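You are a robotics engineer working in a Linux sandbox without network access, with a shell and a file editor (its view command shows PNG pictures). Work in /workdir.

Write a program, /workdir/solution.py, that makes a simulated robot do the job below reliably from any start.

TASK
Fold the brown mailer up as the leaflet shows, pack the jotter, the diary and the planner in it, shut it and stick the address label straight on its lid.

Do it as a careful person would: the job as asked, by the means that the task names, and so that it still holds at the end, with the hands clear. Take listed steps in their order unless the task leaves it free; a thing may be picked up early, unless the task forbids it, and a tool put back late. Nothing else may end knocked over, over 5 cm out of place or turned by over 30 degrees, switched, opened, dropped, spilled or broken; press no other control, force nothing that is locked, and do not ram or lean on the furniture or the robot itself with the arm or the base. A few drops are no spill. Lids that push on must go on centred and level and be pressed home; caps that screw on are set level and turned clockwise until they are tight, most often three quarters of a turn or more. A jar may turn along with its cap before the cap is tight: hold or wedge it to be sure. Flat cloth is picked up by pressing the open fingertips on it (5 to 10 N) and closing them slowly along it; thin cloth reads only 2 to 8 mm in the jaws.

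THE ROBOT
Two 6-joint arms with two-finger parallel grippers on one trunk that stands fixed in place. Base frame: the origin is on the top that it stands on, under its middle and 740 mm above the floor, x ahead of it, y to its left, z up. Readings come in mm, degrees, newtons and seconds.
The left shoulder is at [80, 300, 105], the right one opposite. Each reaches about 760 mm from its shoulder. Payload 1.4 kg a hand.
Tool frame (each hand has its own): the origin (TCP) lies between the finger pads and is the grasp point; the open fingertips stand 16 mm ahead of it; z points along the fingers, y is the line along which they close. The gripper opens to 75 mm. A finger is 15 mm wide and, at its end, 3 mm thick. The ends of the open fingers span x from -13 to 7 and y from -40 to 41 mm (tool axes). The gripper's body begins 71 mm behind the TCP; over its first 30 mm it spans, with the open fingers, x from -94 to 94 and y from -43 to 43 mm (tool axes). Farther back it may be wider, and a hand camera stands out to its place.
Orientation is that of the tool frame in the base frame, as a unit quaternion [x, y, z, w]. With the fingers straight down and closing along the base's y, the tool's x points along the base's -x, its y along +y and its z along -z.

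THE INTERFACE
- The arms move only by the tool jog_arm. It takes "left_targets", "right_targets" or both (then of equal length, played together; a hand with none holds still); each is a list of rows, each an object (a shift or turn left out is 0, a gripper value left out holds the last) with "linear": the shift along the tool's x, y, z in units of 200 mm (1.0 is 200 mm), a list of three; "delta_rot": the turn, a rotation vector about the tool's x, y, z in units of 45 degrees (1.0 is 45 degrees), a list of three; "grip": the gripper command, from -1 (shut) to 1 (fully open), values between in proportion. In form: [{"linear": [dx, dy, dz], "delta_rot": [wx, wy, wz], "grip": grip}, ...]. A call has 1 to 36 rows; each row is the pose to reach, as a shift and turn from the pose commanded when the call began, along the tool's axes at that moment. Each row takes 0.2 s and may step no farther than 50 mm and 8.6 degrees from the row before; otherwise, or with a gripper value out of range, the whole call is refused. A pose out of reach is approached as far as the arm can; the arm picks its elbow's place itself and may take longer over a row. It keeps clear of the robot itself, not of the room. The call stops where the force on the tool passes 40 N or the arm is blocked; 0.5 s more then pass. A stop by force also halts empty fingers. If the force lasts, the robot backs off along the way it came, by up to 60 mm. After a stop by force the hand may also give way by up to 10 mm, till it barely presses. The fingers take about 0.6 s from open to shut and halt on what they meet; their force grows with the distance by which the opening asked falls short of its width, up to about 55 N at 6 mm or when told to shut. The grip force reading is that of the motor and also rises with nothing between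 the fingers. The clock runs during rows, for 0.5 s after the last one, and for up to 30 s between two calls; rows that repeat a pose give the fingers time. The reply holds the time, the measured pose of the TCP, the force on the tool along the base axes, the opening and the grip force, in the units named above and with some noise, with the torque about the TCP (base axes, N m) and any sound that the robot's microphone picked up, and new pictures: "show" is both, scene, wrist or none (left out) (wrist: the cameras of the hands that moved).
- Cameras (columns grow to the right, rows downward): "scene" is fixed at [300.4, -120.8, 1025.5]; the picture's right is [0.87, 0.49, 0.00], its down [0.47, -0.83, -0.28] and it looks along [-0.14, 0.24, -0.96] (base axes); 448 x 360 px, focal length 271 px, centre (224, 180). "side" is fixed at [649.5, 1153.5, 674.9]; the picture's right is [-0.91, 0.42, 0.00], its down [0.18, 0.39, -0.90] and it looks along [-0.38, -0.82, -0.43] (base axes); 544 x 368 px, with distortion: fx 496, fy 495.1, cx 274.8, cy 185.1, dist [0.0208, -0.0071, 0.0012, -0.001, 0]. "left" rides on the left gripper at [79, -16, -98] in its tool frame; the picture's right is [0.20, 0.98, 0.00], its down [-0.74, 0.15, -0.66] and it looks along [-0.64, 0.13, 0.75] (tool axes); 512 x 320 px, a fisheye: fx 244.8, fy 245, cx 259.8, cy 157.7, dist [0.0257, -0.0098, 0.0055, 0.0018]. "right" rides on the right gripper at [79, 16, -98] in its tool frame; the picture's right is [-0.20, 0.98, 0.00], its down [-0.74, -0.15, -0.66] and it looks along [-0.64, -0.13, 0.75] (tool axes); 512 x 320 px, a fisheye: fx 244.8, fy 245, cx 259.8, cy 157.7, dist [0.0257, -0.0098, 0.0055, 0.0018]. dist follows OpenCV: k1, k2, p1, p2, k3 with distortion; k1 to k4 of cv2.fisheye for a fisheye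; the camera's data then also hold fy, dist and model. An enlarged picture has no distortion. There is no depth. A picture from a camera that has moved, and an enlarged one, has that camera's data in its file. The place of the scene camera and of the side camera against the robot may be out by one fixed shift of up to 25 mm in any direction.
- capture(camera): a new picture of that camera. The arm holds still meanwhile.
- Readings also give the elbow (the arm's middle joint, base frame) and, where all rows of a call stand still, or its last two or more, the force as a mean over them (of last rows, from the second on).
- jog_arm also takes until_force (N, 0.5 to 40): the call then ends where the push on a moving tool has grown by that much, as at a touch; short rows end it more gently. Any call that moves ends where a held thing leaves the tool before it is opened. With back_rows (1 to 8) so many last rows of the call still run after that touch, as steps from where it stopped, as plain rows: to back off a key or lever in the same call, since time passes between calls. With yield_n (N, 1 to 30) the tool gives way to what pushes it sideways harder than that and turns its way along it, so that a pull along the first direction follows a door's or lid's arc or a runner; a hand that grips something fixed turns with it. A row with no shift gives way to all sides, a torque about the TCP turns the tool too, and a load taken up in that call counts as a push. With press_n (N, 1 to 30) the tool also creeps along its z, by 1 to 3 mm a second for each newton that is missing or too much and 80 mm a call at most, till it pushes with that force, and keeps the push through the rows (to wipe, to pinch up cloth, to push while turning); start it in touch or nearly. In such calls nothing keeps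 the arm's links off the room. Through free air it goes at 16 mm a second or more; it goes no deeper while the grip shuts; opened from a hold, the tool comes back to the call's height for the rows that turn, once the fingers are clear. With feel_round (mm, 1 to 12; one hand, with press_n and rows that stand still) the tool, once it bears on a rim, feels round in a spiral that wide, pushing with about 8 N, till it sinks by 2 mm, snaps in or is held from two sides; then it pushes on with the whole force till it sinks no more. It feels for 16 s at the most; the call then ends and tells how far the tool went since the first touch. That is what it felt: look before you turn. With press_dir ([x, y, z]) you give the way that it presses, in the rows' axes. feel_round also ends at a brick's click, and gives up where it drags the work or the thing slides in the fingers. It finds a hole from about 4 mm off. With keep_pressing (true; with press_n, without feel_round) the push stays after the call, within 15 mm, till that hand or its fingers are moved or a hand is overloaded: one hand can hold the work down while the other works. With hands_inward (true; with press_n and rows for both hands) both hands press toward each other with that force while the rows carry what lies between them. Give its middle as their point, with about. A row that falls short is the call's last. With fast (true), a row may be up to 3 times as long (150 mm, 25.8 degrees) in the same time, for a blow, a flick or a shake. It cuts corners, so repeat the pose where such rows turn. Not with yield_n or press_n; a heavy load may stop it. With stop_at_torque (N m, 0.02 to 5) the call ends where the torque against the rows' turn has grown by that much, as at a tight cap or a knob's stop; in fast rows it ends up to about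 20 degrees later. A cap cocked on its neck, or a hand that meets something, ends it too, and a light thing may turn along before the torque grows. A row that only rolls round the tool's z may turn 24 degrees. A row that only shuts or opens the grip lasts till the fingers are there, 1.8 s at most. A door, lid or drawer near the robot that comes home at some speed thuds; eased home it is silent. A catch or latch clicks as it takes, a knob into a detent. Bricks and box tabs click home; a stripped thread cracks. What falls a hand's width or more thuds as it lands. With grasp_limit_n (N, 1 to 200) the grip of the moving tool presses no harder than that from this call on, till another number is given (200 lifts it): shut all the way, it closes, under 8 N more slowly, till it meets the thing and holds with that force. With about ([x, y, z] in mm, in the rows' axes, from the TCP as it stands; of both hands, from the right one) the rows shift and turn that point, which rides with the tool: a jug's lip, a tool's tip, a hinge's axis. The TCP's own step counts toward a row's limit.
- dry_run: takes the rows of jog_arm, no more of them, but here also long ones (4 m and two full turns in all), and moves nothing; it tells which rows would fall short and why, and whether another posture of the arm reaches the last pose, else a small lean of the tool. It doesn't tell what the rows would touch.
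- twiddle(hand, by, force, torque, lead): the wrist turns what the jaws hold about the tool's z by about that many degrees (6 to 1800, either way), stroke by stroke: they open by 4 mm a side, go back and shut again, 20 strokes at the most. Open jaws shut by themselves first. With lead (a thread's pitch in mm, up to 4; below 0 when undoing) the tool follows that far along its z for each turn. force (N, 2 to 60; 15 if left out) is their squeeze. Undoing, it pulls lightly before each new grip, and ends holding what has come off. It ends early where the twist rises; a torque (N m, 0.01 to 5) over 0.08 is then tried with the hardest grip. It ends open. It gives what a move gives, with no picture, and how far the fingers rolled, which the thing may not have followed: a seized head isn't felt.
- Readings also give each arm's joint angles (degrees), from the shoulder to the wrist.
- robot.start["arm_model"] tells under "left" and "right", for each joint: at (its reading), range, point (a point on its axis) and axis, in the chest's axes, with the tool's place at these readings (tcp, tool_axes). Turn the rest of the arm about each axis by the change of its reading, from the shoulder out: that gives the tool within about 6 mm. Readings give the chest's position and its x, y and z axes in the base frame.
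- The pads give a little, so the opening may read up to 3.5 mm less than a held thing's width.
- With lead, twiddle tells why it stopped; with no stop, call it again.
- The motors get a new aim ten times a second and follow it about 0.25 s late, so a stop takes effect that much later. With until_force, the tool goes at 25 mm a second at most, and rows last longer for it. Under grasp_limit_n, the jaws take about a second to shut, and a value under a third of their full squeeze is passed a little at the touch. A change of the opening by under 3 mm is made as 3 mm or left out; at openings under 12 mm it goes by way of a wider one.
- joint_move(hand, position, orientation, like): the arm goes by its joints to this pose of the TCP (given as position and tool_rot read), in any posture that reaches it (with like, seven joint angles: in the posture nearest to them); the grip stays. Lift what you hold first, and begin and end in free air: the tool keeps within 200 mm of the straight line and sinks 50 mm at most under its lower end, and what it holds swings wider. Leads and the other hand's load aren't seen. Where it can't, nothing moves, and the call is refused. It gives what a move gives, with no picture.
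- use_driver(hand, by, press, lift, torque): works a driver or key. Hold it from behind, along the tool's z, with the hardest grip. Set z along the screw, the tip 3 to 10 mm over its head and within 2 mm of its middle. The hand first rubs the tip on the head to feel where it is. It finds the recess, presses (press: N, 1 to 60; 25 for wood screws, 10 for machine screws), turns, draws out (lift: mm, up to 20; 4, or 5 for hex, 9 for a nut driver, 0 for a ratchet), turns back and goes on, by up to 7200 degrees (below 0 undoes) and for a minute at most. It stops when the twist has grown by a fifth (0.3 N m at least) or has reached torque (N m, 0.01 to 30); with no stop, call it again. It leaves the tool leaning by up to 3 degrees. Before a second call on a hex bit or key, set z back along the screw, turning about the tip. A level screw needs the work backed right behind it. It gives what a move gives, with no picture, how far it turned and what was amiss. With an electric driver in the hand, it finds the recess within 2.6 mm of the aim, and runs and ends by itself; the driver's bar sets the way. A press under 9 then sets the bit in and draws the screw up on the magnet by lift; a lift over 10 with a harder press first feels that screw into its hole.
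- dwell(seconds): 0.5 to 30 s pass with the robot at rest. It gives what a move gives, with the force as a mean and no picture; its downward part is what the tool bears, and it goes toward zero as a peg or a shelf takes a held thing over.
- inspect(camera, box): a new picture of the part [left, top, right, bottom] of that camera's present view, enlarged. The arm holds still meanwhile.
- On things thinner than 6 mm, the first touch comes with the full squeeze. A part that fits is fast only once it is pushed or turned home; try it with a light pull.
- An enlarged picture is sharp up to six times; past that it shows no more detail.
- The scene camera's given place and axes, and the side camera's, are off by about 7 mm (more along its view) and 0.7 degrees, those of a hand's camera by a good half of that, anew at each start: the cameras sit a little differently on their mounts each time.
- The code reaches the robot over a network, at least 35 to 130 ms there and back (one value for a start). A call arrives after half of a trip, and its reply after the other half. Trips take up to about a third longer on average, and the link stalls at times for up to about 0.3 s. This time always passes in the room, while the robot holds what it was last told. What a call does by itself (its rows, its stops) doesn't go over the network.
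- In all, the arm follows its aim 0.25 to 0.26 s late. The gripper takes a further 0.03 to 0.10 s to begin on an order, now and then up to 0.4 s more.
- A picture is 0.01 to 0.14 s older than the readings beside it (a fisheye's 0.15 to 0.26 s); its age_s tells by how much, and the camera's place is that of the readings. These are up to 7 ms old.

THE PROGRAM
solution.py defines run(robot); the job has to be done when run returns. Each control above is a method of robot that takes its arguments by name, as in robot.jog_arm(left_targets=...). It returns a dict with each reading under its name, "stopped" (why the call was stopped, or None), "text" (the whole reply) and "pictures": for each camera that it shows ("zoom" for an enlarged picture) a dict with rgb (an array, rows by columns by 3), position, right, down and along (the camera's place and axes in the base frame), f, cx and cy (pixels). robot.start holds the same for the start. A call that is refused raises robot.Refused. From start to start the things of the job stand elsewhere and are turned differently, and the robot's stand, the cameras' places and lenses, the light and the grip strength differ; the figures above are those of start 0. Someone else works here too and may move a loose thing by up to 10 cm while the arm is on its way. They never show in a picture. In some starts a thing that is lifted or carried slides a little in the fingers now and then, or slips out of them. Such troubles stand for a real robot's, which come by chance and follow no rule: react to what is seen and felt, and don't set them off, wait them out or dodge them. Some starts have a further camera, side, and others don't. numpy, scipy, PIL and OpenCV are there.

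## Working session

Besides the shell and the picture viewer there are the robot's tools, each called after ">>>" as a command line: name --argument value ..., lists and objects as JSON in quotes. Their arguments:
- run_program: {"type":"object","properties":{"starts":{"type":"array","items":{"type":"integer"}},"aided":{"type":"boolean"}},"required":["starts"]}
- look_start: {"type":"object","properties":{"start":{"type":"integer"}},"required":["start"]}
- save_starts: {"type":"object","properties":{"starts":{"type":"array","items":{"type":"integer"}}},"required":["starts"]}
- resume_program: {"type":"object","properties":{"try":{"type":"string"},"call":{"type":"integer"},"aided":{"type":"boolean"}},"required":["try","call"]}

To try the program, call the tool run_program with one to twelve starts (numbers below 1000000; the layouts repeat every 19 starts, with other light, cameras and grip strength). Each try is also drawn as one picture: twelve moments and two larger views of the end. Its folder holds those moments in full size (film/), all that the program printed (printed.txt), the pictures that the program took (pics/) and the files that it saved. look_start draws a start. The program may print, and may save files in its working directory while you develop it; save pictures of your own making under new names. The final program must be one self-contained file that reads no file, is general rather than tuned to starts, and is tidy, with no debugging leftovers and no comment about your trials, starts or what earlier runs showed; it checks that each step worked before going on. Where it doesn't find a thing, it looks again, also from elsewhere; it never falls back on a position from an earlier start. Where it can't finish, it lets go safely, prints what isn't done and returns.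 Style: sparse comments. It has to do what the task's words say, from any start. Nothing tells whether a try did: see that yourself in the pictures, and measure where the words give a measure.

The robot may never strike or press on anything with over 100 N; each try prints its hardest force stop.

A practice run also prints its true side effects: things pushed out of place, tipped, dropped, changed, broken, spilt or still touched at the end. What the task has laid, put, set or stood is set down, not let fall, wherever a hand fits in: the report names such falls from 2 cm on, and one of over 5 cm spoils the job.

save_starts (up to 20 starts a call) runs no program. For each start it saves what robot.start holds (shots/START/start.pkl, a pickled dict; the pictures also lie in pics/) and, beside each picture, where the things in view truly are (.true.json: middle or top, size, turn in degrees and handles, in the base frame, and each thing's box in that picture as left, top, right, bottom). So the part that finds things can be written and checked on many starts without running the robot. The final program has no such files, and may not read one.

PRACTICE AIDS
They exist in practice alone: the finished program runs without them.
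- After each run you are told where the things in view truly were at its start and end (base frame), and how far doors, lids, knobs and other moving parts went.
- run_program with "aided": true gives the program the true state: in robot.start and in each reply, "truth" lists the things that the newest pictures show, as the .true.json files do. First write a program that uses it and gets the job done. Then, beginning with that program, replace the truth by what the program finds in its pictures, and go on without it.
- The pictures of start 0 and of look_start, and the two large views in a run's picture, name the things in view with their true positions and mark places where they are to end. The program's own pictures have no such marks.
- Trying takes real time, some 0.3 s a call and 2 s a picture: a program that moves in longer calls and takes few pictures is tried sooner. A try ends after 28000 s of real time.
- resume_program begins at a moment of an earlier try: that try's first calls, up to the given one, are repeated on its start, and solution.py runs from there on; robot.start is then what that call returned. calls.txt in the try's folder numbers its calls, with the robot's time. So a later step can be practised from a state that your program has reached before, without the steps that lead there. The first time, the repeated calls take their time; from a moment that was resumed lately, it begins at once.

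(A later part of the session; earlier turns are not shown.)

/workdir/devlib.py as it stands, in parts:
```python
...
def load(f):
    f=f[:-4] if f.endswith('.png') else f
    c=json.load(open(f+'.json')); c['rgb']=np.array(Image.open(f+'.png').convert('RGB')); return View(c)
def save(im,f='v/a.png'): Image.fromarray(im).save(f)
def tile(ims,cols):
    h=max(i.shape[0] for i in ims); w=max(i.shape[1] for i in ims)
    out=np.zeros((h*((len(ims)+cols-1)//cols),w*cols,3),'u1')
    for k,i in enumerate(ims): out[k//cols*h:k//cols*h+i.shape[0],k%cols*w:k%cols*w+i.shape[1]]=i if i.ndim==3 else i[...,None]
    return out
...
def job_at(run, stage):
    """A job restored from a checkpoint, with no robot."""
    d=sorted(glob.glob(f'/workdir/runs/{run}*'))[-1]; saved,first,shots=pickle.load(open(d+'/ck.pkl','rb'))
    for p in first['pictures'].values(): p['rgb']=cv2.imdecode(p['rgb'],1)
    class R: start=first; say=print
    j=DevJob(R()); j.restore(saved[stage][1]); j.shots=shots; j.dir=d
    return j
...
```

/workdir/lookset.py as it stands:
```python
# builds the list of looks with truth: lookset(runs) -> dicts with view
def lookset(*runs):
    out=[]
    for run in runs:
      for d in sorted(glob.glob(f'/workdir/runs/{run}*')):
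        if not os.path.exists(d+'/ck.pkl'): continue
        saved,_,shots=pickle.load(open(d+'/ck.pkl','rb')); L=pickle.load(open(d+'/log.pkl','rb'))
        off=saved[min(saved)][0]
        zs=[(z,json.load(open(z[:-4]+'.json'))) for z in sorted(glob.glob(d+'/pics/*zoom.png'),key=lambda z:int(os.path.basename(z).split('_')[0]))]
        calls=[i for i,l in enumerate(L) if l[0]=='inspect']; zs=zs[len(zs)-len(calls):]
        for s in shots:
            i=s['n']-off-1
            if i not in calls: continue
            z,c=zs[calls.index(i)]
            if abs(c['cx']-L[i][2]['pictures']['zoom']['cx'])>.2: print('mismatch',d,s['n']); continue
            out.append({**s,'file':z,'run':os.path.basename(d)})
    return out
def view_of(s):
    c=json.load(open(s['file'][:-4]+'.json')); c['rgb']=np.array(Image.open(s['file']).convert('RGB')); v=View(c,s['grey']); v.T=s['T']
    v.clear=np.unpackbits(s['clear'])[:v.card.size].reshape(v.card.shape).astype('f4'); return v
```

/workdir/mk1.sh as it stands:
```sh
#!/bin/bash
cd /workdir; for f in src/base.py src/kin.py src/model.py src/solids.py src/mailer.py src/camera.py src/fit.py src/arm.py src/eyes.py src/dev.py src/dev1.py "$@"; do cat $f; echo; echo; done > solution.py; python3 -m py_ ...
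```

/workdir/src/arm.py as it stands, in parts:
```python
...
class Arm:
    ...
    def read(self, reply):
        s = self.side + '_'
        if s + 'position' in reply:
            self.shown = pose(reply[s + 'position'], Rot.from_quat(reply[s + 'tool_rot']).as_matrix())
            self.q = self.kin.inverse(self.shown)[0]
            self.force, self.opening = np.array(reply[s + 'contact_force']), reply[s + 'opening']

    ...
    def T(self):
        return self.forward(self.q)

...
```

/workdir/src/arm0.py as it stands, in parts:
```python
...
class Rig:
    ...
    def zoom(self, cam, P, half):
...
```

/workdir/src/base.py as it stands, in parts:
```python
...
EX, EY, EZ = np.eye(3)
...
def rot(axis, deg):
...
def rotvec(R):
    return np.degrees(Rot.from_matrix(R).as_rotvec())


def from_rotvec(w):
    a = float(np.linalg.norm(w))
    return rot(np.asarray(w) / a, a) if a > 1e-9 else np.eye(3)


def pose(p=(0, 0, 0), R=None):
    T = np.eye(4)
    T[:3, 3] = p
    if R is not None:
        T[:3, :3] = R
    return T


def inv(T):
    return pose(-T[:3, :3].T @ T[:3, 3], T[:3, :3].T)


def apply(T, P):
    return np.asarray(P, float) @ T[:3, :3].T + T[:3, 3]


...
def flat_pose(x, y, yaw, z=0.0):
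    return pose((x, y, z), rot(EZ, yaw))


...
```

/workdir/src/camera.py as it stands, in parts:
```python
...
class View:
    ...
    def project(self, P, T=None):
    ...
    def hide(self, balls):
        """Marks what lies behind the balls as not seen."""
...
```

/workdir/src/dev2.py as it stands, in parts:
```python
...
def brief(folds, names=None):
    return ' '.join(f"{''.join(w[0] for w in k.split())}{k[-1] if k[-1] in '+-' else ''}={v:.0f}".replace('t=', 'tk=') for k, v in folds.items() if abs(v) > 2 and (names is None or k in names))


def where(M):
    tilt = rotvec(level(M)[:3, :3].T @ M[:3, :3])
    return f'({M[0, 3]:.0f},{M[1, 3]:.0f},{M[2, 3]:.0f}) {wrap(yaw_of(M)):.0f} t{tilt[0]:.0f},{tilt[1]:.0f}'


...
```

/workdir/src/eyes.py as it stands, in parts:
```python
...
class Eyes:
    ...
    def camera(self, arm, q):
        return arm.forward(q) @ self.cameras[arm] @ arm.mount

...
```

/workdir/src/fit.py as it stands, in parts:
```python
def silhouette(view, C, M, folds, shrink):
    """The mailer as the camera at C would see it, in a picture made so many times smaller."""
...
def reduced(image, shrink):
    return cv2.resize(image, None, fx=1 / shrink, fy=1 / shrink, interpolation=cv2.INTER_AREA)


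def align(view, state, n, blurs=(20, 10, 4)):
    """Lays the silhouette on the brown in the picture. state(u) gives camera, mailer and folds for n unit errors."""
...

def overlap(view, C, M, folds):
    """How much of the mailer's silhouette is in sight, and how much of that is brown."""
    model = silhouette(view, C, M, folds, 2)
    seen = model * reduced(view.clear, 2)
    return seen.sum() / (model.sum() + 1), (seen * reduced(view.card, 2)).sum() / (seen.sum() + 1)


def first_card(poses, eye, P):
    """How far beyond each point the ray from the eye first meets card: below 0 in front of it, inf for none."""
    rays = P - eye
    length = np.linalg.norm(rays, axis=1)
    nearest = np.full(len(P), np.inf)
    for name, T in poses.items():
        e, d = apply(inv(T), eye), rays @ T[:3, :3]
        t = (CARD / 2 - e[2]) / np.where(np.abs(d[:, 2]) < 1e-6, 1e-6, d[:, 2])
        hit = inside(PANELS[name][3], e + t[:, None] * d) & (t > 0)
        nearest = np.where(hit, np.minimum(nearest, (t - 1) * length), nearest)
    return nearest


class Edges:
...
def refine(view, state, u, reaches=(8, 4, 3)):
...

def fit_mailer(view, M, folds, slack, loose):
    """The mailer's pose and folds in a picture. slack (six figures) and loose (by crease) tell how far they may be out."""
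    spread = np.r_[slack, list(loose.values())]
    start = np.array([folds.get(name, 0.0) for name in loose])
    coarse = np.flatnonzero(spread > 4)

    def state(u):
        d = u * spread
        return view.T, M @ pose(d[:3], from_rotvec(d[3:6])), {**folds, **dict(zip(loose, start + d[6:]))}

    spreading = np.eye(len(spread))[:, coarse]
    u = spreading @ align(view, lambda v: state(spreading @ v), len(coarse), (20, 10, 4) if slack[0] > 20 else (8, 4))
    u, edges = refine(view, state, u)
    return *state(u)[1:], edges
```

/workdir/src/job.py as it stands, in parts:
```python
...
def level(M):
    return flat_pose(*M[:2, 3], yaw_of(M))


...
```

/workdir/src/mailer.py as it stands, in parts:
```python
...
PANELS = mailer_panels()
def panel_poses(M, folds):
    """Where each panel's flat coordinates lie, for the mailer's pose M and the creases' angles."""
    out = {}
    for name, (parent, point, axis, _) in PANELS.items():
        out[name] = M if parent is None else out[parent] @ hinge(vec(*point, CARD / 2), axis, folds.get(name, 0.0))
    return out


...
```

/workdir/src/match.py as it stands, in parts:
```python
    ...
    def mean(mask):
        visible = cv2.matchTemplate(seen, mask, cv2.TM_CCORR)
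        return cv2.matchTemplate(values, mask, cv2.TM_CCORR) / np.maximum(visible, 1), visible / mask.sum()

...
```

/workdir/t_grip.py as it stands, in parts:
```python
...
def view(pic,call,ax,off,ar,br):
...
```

```bash
cd /workdir && python3 - <<'E'
exec(open('/workdir/devlib.py').read()); exec(open('/workdir/lookset.py').read())
for run in ('045','052','062','065_start13','068','071','072','073'):
    S=lookset(run); last=None; out=[]
    for s in S:
        if s['stage']!=last and s['stage']!='slide_blank':
            f=s['folds']; out.append(f"{s['stage'][:12]}:{f.get('front',0):.0f}/{f.get('back',0):.0f}/{f.get('lid',0):.0f}/p{rotvec(level(s['M'])[:3,:3].T@s['M'][:3,:3])[1]:.0f}")
        last=s['stage']
    print(run,' '.join(out))
E
```

```text
045 hold_for[1]:90/83/-3/p-0 fold_ear[1, :86/83/-3/p-0 fold_ear[1, :86/84/-4/p-1 raise_flap[1:85/83/-4/p-1 right_back[1:85/84/-4/p-0 roll_side[1]:90/91/-3/p-0
052 fold_tuck:89/90/-6/p0 fold_wing[1]:88/89/-3/p0 fold_wing[-1:88/90/-1/p-0 shut:88/90/-1/p-0
062 set_front:65/-0/0/p-0 raise_back:83/-0/0/p-7 hold_for[-1]:87/85/-10/p0 fold_ear[-1,:86/82/-10/p0 fold_ear[-1,:87/64/-10/p0 raise_flap[-:77/74/-10/p-9 right_back[-:78/65/-10/p0 roll_side[-1:90/81/-9/p0 hold_for[1]:89/82/-9/p-0
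065_start13 set_front:65/-0/-0/p0 raise_back:84/-0/-0/p-6 hold_for[-1]:88/85/-9/p0 fold_ear[-1,:86/82/-9/p0 fold_ear[-1,:86/64/-9/p0 raise_flap[-:79/70/-9/p-6 right_back[-:80/71/-9/p0 roll_side[-1:90/81/-8/p-0 hold_for[1]:90/83/-8/p-0 fold_ear[1, :83/82/-9/p-1 fold_ear[1, :83/83/-9/p-1 raise_flap[1:84/84/-9/p-1 right_back[1:83/84/-9/p-0 roll_side[1]:84/82/-8/p-2 set_for_pack:82/82/-8/p-0
068 raise_back:83/-0/-0/p-6 hold_for[-1]:89/87/-8/p0 fold_ear[-1,:86/86/-9/p0 fold_ear[-1,:87/72/-8/p0 raise_flap[-:79/72/-8/p-8 right_back[-:79/72/-8/p-0 roll_side[-1:90/86/-4/p0 hold_for[1]:90/84/-4/p-0
071 raise_back:84/-0/-0/p-7 hold_for[-1]:89/85/-9/p0 fold_ear[-1,:86/82/-8/p-0 fold_ear[-1,:86/65/-8/p0 raise_flap[-:79/70/-8/p-7 right_back[-:79/70/-8/p-0 roll_side[-1:90/83/-4/p-0 hold_for[1]:90/88/-4/p-0 fold_ear[1, :90/88/-4/p4 fold_ear[1, :89/89/-5/p3 raise_flap[1:89/89/-5/p1 right_back[1:90/89/-4/p1 roll_side[1]:90/91/-4/p0
072 roll_side[1]:91/91/-3/p0
073 roll_side[-1:90/81/-8/p-0
```

```bash
cd /workdir && python3 - <<'E'
import re
s=open('src/fit.py').read()
a=s.index('def overlap('); b=s.index('def first_card(')
s=s[:a]+'''def misfit(view, M, folds):
    """The share of the mailer's silhouette on which picture and model disagree."""
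    model, clear = silhouette(view, view.T, M, folds, 2), reduced(view.clear, 2)
    near = cv2.dilate(model, np.ones((21, 21)))
    return ((np.abs(model - reduced(view.card, 2)) * near * clear).sum() + 300) / ((model * clear).sum() + 300)


'''+s[b:]
s=s.replace("    u, edges = refine(view, state, u)\n    return *state(u)[1:], edges","    return state(refine(view, state, u)[0])[1:]")
open('src/fit.py','w').write(s)
E
cat > t_look.py <<'E'
exec(open('/workdir/devlib.py').read()); exec(open('/workdir/lookset.py').read())
import time
from multiprocessing import Pool
cv2.setNumThreads(1)
FAR=float(os.environ.get('FAR',0))
PTS={'base':[(59,98,0),(-59,-98,0),(59,-98,0),(-59,98,0)],'front':[(104,70,0),(104,-70,0)],'back':[(-124,95,0),(-124,-95,0)],'lid':[(-239,87,0),(-239,-87,0)],'back ear-':[(-103,-133,0)],'tuck':[(-277,73,0)]}
def err(M,f,s):
    A,B=panel_poses(M,f),panel_poses(s['M'],s['folds'])
    return {k:np.linalg.norm((apply(A[k],p)-apply(B[k],p)),axis=1).max() for k,p in PTS.items()}
def one(s):
    v=view_of(s); M,f=s['before']; t=time.time()
    r=np.random.default_rng(s['n']); f={k:a+(r.normal()*2 if a>20 or k=='lid' else 0) for k,a in f.items()}
    if not s['tilted']: M=level(M)
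    if FAR: M=M@flat_pose(*(rot(EZ,r.uniform(0,360))@EX*FAR)[:2],r.uniform(-1,1)*FAR/4)
    flat=s['stage']=='slide_blank'
    loose={n:12 if n in s['free'] else 3 for n in PANELS if n!='base' and not flat and n[:-1] not in('top','inner')}
    for g in '+-':
        if f.get('inner'+g,0)>60:
            for n,a in (('outer',90),('top',81),('inner',98),('front ear',90),('back ear',90)): loose.pop(n+g,0); f[n+g]=a
    if f.get('inner+',0)>60:
        loose.pop('front'); loose.pop('back'); f.update(front=89,back=90)
        if s['stage'][:4]!='roll': v.hide([(*apply(s['M'] if FAR else M,(0,0,35)),48)])
    if s['folds'].get('lid',0)>85: f.update(lid=91,tuck=88); loose={}
    slack=(60,60,0,0,0,15) if flat or FAR else (15,15,6,4,5,6) if s['tilted'] else (15,15,0,0,0,6)
    M,f=fit_mailer(v,M,f,slack,loose)
    return M,f,misfit(v,M,f),0,err(M,f,s),time.time()-t
if __name__=='__main__':
    S=[s for s in lookset(*os.environ['R'].split()) if s['stage']=='slide_blank' or s['tilted'] and s['stage']=='raise_back' and 'front' in s['free'] or not s['tilted'] and max(abs(s['folds'][k]-s['before'][1].get(k,0)) for k in s['names'])<30]; lim=float(os.environ.get('LIM',0))
    with Pool(2) as p: out=p.map(one,S)
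    for s,(M,f,g,x,e,t) in zip(S,out):
        if max(e.values())>lim or g>.15: print(s['run'][:3],s['n'],s['stage'][:14],','.join(s['free'])[:14],f'{g:.2f}',' '.join(f'{v:.0f}' for v in e.values()),where(inv(s['M'])@M),brief({k:f[k]-s['folds'].get(k,0) for k in f if abs(f[k]-s['folds'].get(k,0))>4 and k in s['names']}))
    print(len(S),np.mean([o[5] for o in out]),np.percentile([o[2] for o in out],[50,90,100])*100,{k:np.percentile([o[4][k] for o in out],[50,90]) for k in PTS})
E
R="074_start15 071 065 052 057" LIM=7 python3 t_look.py; R="074_start15" FAR=100 LIM=12 python3 t_look.py
```

```text
074 144 hold_for[-1] front,back,lid 0.06 1 1 8 5 4 5 (0,-0,-0) -0 t0,0 o-=6
074 182 right_back[-1] back,lid 0.47 6 2 28 86 20 105 (0,1,-3) 1 t-0,-3 b=-20 l=-6 w-=-10
074 216 fold_ear[1, 'b back,lid 0.07 7 2 8 7 6 6 (-0,0,-3) -1 t0,-3 
074 267 roll_side[1] back,lid 0.16 3 2 3 3 3 1 (-1,-1,-0) -1 t-0,0 
074 480 shut back,lid,tuck 0.10 11 11 12 3 11 2 (-11,-1,-0) -0 t0,0 l=5
074 492 shut lid 0.06 1 1 2 28 2 25 (-0,0,-0) -0 t0,0 l=-12
071 213 fold_ear[1, 'b back,lid 0.05 8 1 8 8 7 8 (2,-0,-4) 0 t-0,-4 
071 222 fold_ear[1, 'b back ear+ 0.05 7 1 7 7 7 7 (2,-0,-3) -0 t0,-3 
071 223 fold_ear[1, 'f back,lid 0.05 7 1 7 7 7 7 (2,-0,-3) -0 t0,-3 
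071 231 fold_ear[1, 'f front ear+ 0.05 7 0 7 7 7 7 (2,0,-3) -0 t-0,-3 
065 117 raise_back front 0.04 5 9 1 1 2 1 (-0,-1,3) -0 t0,-1 o+=-4 f=-12 fe+=17 fe-=17
065 178 right_back[-1] back,lid 0.06 12 1 12 12 10 12 (1,0,-6) 0 t0,-6 b=4 w-=-10
065 228 fold_ear[1, 'b back ear+ 0.07 10 10 9 9 8 8 (-0,-9,-0) -0 t-0,1 o-=8 t-=32 i-=25
065 229 fold_ear[1, 'f back,lid 0.07 10 10 9 9 8 9 (0,-9,-0) -0 t-0,1 o-=8 t-=32 i-=25
065 237 fold_ear[1, 'f front ear+ 0.07 10 10 9 9 8 9 (0,-9,-0) -0 t-0,0 fe+=-5 o-=8 t-=32 i-=25
065 245 raise_flap[1] outer+ 0.08 15 13 10 8 10 4 (-5,-9,-1) -2 t-0,-0 o+=-6 o-=8 t-=32 i-=24
065 247 right_back[1] back,lid 0.10 20 17 10 19 13 23 (-9,-10,-0) -3 t0,0 f=-5 b=6 o-=8 t-=32 i-=24
065 250 right_back[1] back,lid 0.06 10 10 28 26 24 40 (1,-9,-0) -0 t-0,0 b=22 o-=8 t-=32 l=-45 w+=-8 i-=24
065 252 right_back[1] back,lid 0.06 9 9 10 8 10 9 (0,-9,-0) -1 t-0,0 o+=-7 b=-5 o-=8 t-=32 l=9 w+=9 i-=24
065 254 right_back[1] front 0.05 10 9 9 8 8 8 (2,-9,-0) -0 t-0,0 o+=-8 o-=8 t-=33 i-=23
065 264 roll_side[1] outer+ 0.22 49 51 37 30 39 34 (-27,-5,-6) -11 t-4,1 o+=-9 f=11 b=7 o-=7 t-=35 i-=20
065 267 roll_side[1] outer+ 0.10 16 14 10 8 8 7 (-5,-11,-5) -1 t-2,1 o-=7 t-=35 i-=21
065 280 set_for_packin front,back,lid 0.26 40 43 29 103 17 129 (-30,7,-0) 5 t-0,0 f=7 b=8 o-=38 t-=39 l=53 i-=36
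052 343 fold_tuck back,lid 0.21 3 2 3 5 3 2 (-1,1,-0) -1 t0,-0 
052 358 fold_wing[1] front,back,lid 0.16 2 3 2 4 2 3 (-1,1,-0) -1 t-0,-0 
052 367 fold_wing[1] back,lid,wing+ 0.18 9 10 8 1 8 3 (-8,-0,-0) -0 t-0,-0 tk=-8
052 372 fold_wing[1] wing+ 0.26 7 2 9 41 6 41 (0,0,-3) -1 t0,-3 w+=-22 l=-13
052 417 shut lid 0.06 3 3 2 39 2 37 (2,-2,-0) -0 t0,0 w+=-5 l=-19 tk=5
151 0.22538134120158013 [ 5.9 11.3 47.4] {'base': array([1.8, 7.2]), 'front': array([1.5, 6. ]), 'back': array([1.8, 8.1]), 'lid': array([2. , 7.7]), 'back ear-': array([1.8, 7.4]), 'tuck': array([1.6, 7.2])}
074 182 right_back[-1] back,lid 0.10 24 22 23 24 24 24 (-1,-23,-3) 0 t-0,-3 w-=-10
074 225 fold_ear[1, 'b back ear+ 0.19 44 32 40 33 38 25 (24,-10,-2) 9 t-0,-2 
074 247 right_back[1] back,lid 0.07 5 1 12 11 11 14 (1,-1,-2) -0 t-1,-2 b=9 l=-17 w+=-6
074 249 right_back[1] back,lid 0.10 5 1 10 11 9 15 (2,-1,-2) -0 t-1,-2 b=8 l=-14 w+=5
074 267 roll_side[1] back,lid 0.17 3 2 3 2 3 1 (-1,-1,-0) -1 t-0,0 
074 310 pack['planner' back,lid 0.46 21 21 21 15 21 25 (-20,-0,-0) -0 t0,0 l=17
074 342 pack['planner' back,lid 0.46 21 21 20 15 21 25 (-20,-0,-0) -0 t-0,0 l=17
074 431 fold_wing[1] front,back,lid 0.27 9 9 9 163 9 184 (1,-9,-0) 0 t0,0 l=90
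074 452 fold_wing[1] back,lid,wing+ 0.14 3 2 3 16 3 17 (0,3,-0) -0 t0,0 l=-6
074 492 shut lid 0.06 1 1 2 29 2 26 (-0,0,-0) -0 t0,0 l=-13
074 508 turn_box  0.53 170 87 169 97 136 90 (48,95,-0) -43 t0,-0 
57 0.19165838810435512 [ 7.4 15.1 53.5] {'base': array([1.4, 7.8]), 'front': array([1.4, 6.2]), 'back': array([ 2.3, 10.7]), 'lid': array([ 2.2, 15.6]), 'back ear-': array([2. , 9.8]), 'tuck': array([ 1.7, 24.3])}
```

```bash
cd /workdir && python3 - <<'E'
s=open('src/fit.py').read()
a=s.index('def fit_mailer(')
s=s[:a]+'''def fit_mailer(view, M, folds, slack, loose):
    """The misfit, pose and folds of the mailer in a picture. slack (six figures) and loose (by crease) tell how far they may be out."""
    spread, start = np.r_[slack, list(loose.values())], np.array([folds.get(name, 0.0) for name in loose])
    axes = np.eye(len(spread))

    def state(u):
        d = u * spread
        return view.T, M @ pose(d[:3], from_rotvec(d[3:6])), {**folds, **dict(zip(loose, start + d[6:]))}

    def aligned(u, which, blurs):
        return u + align(view, lambda v: state(u + v @ axes[which]), len(axes[which]), blurs) @ axes[which]

    if slack[0] > 20:
        guesses = [aligned(turn * axes[5], [0, 1, 5], (40, 20, 8)) for turn in (0, -1.5, 1.5)]
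        guesses = [min(guesses, key=lambda u: misfit(view, *state(u)[1:]))]
    else:
        guesses = [0 * spread, aligned(0 * spread, [0, 1, 5], (8, 4))]
    guesses.append(aligned(guesses[-1], spread > 4, (8, 4)))
    fits = [state(refine(view, state, u)[0])[1:] for u in guesses]
    return min(((misfit(view, *fit), *fit) for fit in fits), key=lambda fit: fit[0])
'''
open('src/fit.py','w').write(s)
s=open('t_look.py').read()
s=s.replace("v.hide([(*apply(s['M'] if FAR else M,(0,0,35)),48)])","v.card=cv2.morphologyEx(np.clip(np.linalg.norm(v.tint,axis=2)/.09-1,0,1),cv2.MORPH_CLOSE,np.ones((9,9)))").replace("M,f=fit_mailer","_,M,f=fit_mailer")
s=s.replace("if s['stage']=='slide_blank' or","if not(s['run'][:3]=='065' and s['n']>215) and (s['stage']=='slide_blank' or").replace("for k in s['names'])<30]","for k in s['names'])<30)]")
open('t_look.py','w').write(s)
E
R="074_start15 071 065 052 057" LIM=8 python3 t_look.py; R="074_start15" FAR=100 LIM=12 python3 t_look.py
```

```text
074 144 hold_for[-1] front,back,lid 0.06 1 1 9 5 4 5 (0,-0,-0) -0 t0,0 o-=6
074 216 fold_ear[1, 'b back,lid 0.07 7 2 8 7 6 6 (-0,0,-3) -1 t0,-3 
074 267 roll_side[1] back,lid 0.16 3 2 3 3 3 1 (-1,-1,-0) -1 t-0,0 
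074 492 shut lid 0.05 1 1 2 26 2 24 (-0,0,-0) -0 t0,0 l=-12
071 177 right_back[-1] back,lid 0.46 5 2 31 107 25 130 (2,-0,-2) -1 t0,-2 b=-25 l=-13 w-=-12
065 117 raise_back front 0.04 5 9 1 1 2 1 (-0,-1,3) -0 t0,-1 o+=-4 f=-12 fe+=17 fe-=15
065 178 right_back[-1] back,lid 0.06 12 1 12 12 10 12 (1,0,-6) 0 t0,-6 w-=-11
052 367 fold_wing[1] back,lid,wing+ 0.17 8 9 6 1 7 4 (-7,-0,-0) -0 t-0,-0 tk=-9
052 372 fold_wing[1] wing+ 0.24 7 2 9 41 6 41 (0,0,-3) -1 t0,-3 w+=-22 l=-13
052 417 shut lid 0.06 3 3 2 39 2 37 (2,-2,-0) -0 t0,0 w+=-5 l=-19 tk=5
140 0.4633958237511771 [ 5.5 10.1 45.5] {'base': array([1.6, 5.1]), 'front': array([1.5, 2.8]), 'back': array([1.6, 5.9]), 'lid': array([1.9, 5.5]), 'back ear-': array([1.7, 4. ]), 'tuck': array([1.4, 5.3])}
074 182 right_back[-1] back,lid 0.31 321 265 323 323 289 198 (20,95,-2) 178 t-0,3 b=-21 l=-6 w-=-10
074 267 roll_side[1] back,lid 0.17 3 2 3 3 3 1 (-1,-1,-0) -1 t-0,0 
074 492 shut lid 0.05 1 1 2 28 2 26 (-0,0,-0) -0 t0,0 l=-12
57 0.590687258201733 [ 5.6  8.3 30.8] {'base': array([1.3, 5.1]), 'front': array([1.3, 2.2]), 'back': array([2. , 6.2]), 'lid': array([2.2, 5.5]), 'back ear-': array([1.9, 3.5]), 'tuck': array([1.5, 5.2])}
```

```bash
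cd /workdir && for d in runs/04[5-9]* runs/05* runs/06* runs/07*; do [ -f $d/log.txt ] && awk -v d=$(basename $d) '/stage/{st=$4" "$5} /\] ! /{print d, st, substr($0,1,190)}' $d/log.txt; done | grep -v "heard\|out of re" | sed -E "s/\[[0-9]+\] ! [0-9.]+ //" | cut -c1-200 | awk '!s[$2 $3 substr($0,length($0)-30)]++' | tail -40
```

```text
046_start1 22 set_tuck [317, 92, 163] e [-3, 5, 5] 2 F [-1, -1, 1] o 6.5 {'stopped': 'stopped in row 24 (right hand): the held thing left the tool; the commanded pose is now th'}
049_start1 19 pack['jotter', [339, -478, 71] e [69, -555, -33] 114 F [1, 0, -2] o 0.0 {'stopped': 'stopped in row 4 (right hand): the held thing left the tool; the commanded pose is now the'}
050_start1 23 set_tuck [312, 84, 167] e [-3, 5, 9] 2 F [0, 0, 1] o 5.8 {'stopped': 'stopped in row 24 (right hand): the held thing left the tool; the commanded pose is now th'}
050_start1 27 shut [283, 164, 138] e [-15, -10, 24] 13 F [1, 1, 4] o 41.3 {'stopped': 'stopped in row 16 (left hand): the held thing left the tool; the commanded pose is now the'}
051_start1 24 fold_wing[-1] [225, 67, 123] e [3, -2, -1] 1 F [-1, -1, 0] o 5.5 {'stopped': 'stopped in row 24 (right hand): the held thing left the tool; the commanded pose is now th'}
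051_start1 26 shut [300, 160, 151] e [-22, -13, 49] 31 F [-1, 1, 2] o 41.0 {'stopped': 'stopped in row 8 (left hand): the held thing left the tool; the commanded pose is now the '}
052_start1 23 fold_wing[1] [272, 48, 124] e [-1, 3, 2] 1 F [-1, 1, 0] o 5.8 {'stopped': 'stopped in row 25 (right hand): the held thing left the tool; the commanded pose is now th'}
059_start13 1 clear_table [76, -149, 64] e [-274, 294, 0] 101 F [0, 2, 1] o 0.0 {'stopped': 'stopped in row 6 (right hand): the held thing left the tool; the commanded pose is now the'}
059_start13 1 clear_table [61, -139, 33] e [-3, 10, 14] 3 F [0, 2, 4] o 70.4 {'stopped': 'stopped in row 1 (right hand): the force on the tool passed its limit at 50 N (the reading'}
059_start13 1 clear_table [57, -141, 33] e [-6, 7, 14] 3 F [-1, 0, 2] o 57.0 {'stopped': 'stopped in row 1 (right hand): the force on the tool passed its limit at 48 N (the reading'}
059_start13 1 clear_table [58, -145, 29] e [-4, 1, 10] 1 F [1, -1, -3] o 52.8 {'stopped': 'stopped in row 1 (right hand): the force on the tool passed its limit at 52 N (the reading'}
062_start13 11 roll_side[-1] [232, 63, 37] e [-1, 2, 0] 1 F [-2, -2, 0] o 9.0 {'stopped': 'stopped in row 3 (right hand): the held thing left the tool; the commanded pose is now the'}
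062_start13 12 hold_for[1] [290, 74, 75] e [5, 9, 28] 4 F [0, 2, 5] o 60.2 {'stopped': 'stopped in row 6 (left hand): the force on the tool passed its limit at 40 N (the readings'}
062_start8 1 clear_table [97, -139, 30] e [0, -2, 11] 1 F [1, 0, 4] o 15.0 {'stopped': 'stopped in row 1 (right hand): the force on the tool passed its limit at 43 N (the reading'}
065_start13 11 roll_side[-1] [217, 72, 44] e [-2, 3, 5] 1 F [-1, 0, 0] o 9.6 {'stopped': 'stopped in row 35 (right hand): the held thing left the tool; the commanded pose is now th'}
065_start13 17 roll_side[1] [268, 57, 43] e [7, 9, 3] 3 F [0, 1, 0] o 9.3 {'stopped': 'stopped in row 34 (right hand): the held thing left the tool; the commanded pose is now th'}
065_start13 18 set_for_packing [265, 223, 75] e [-6, -9, 28] 5 F [-1, -1, 4] o 29.4 {'stopped': 'stopped in row 6 (left hand): the force on the tool passed its limit at 44 N (the readings'}
066_start13 12 hold_for[1] [275, 73, 76] e [3, 5, 29] 3 F [-1, 3, 5] o 59.5 {'stopped': 'stopped in row 6 (left hand): the force on the tool passed its limit at 54 N (the readings'}
068_start13 12 hold_for[1] [274, 59, 80] e [-2, -6, 33] 2 F [0, 1, 4] o 60.2 {'stopped': 'stopped in row 6 (left hand): the force on the tool passed its limit at 60 N (the readings'}
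072_start13 17 roll_side[1] [242, 54, 40] e [2, 2, 3] 1 F [1, 1, -1] o 9.9 {'stopped': 'stopped in row 7 (right hand): the held thing left the tool; the commanded pose is now the'}
074_start15 26 shut [295, 160, 137] e [-18, -12, 38] 24 F [-2, 0, 2] o 40.3 {'stopped': 'stopped in row 10 (left hand): the held thing left the tool; the commanded pose is now the'}
```

```bash
cd /workdir && grep -A32 "stage 27" runs/074_start15/log.txt | cut -c1-130 | grep "#"; ls runs/074_start15/pics | sort -n | grep png | tail -8 | tr '\n' ' '; python3 - <<'E'
exec(open('/workdir/devlib.py').read())
j=job_at('074_start15',29); L=pickle.load(open(j.dir+'/log.pkl','rb'))
i=max(i for i,l in enumerate(L) if l[0]=='capture' and l[1]['camera']=='left'); print(i)
f=sorted(glob.glob(j.dir+'/pics/*left.png'),key=lambda z:int(os.path.basename(z).split('_')[0]))[-1]
v=load(f); j.left.read(L[i-1][2]); v.T=j.eyes.camera(j.left,j.left.q)
t=[t for t in L[i][2]['truth'] if t['name']=='address label'][0]; T=j.gauge@flat_pose(*t['centre'][:2],t['yaw']-90,75); print(t)
im=cv2.resize(v.rgb,None,fx=2,fy=2)
for P,c in ((T,(0,255,0)),(j.label,(255,0,0))):
    cv2.polylines(im,[((v.project(apply(P,[(-40,-29,0),(40,-29,0),(40,29,0),(-40,29,0)]))+.5)*2).astype('i4')],True,c,1)
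z=sorted(glob.glob(j.dir+'/pics/*zoom.png'),key=lambda z:int(os.path.basename(z).split('_')[0]))[-5:]
ims=[np.array(Image.open(x).convert('RGB')) for x in z]
save(np.vstack([np.pad(im,((0,0),(0,448*3-1024),(0,0))),tile(ims[:3],3)]))
E
```

```text
[500] #### stage 27 turn_box
[501] # label 0.7948332 (1,0,0) -0 t0,0
[502] # look 503 was (279,145,0) 23 t-0,-0 is (279,145,0) 23 t-0,-0 i+=97 fe+=90 t+=82 o+=90 f=89 b=91 o-=89 t-=80 l=91 w-=103 tk=
[502] # turn 33 13.4 -77.5
[507] # look 508 was (226,99,0) 59 t0,0 is (228,99,0) 60 t0,0 i+=97 fe+=90 t+=82 o+=90 be+=90 f=90 b=91 l=91 tk=88 w+=103
[507] # turn 0 20.0 20.0
[507] #### stage 28 pick_label
[510] # label close 0.5354829 (7,3,0) 6 t0,0
[515] #### stage 29 lay_label
[516] # look 517 was (228,99,0) 60 t0,0 is (228,99,1) 60 t0,0 b=91 o-=90 t-=80 be-=90 i-=99 l=91 w-=103
550_zoom.png 552_zoom.png 554_zoom.png 555_zoom.png 556_zoom.png 561_zoom.png 565_left.png 571_zoom.png 510
{'name': 'address label', 'centre': [121.0, 635.0, 75.0], 'size': [58.0, 80.0, 0.0], 'yaw': 101.0, 'tilt': 0, 'foot_top_z': [75.0, 76.0]}
```

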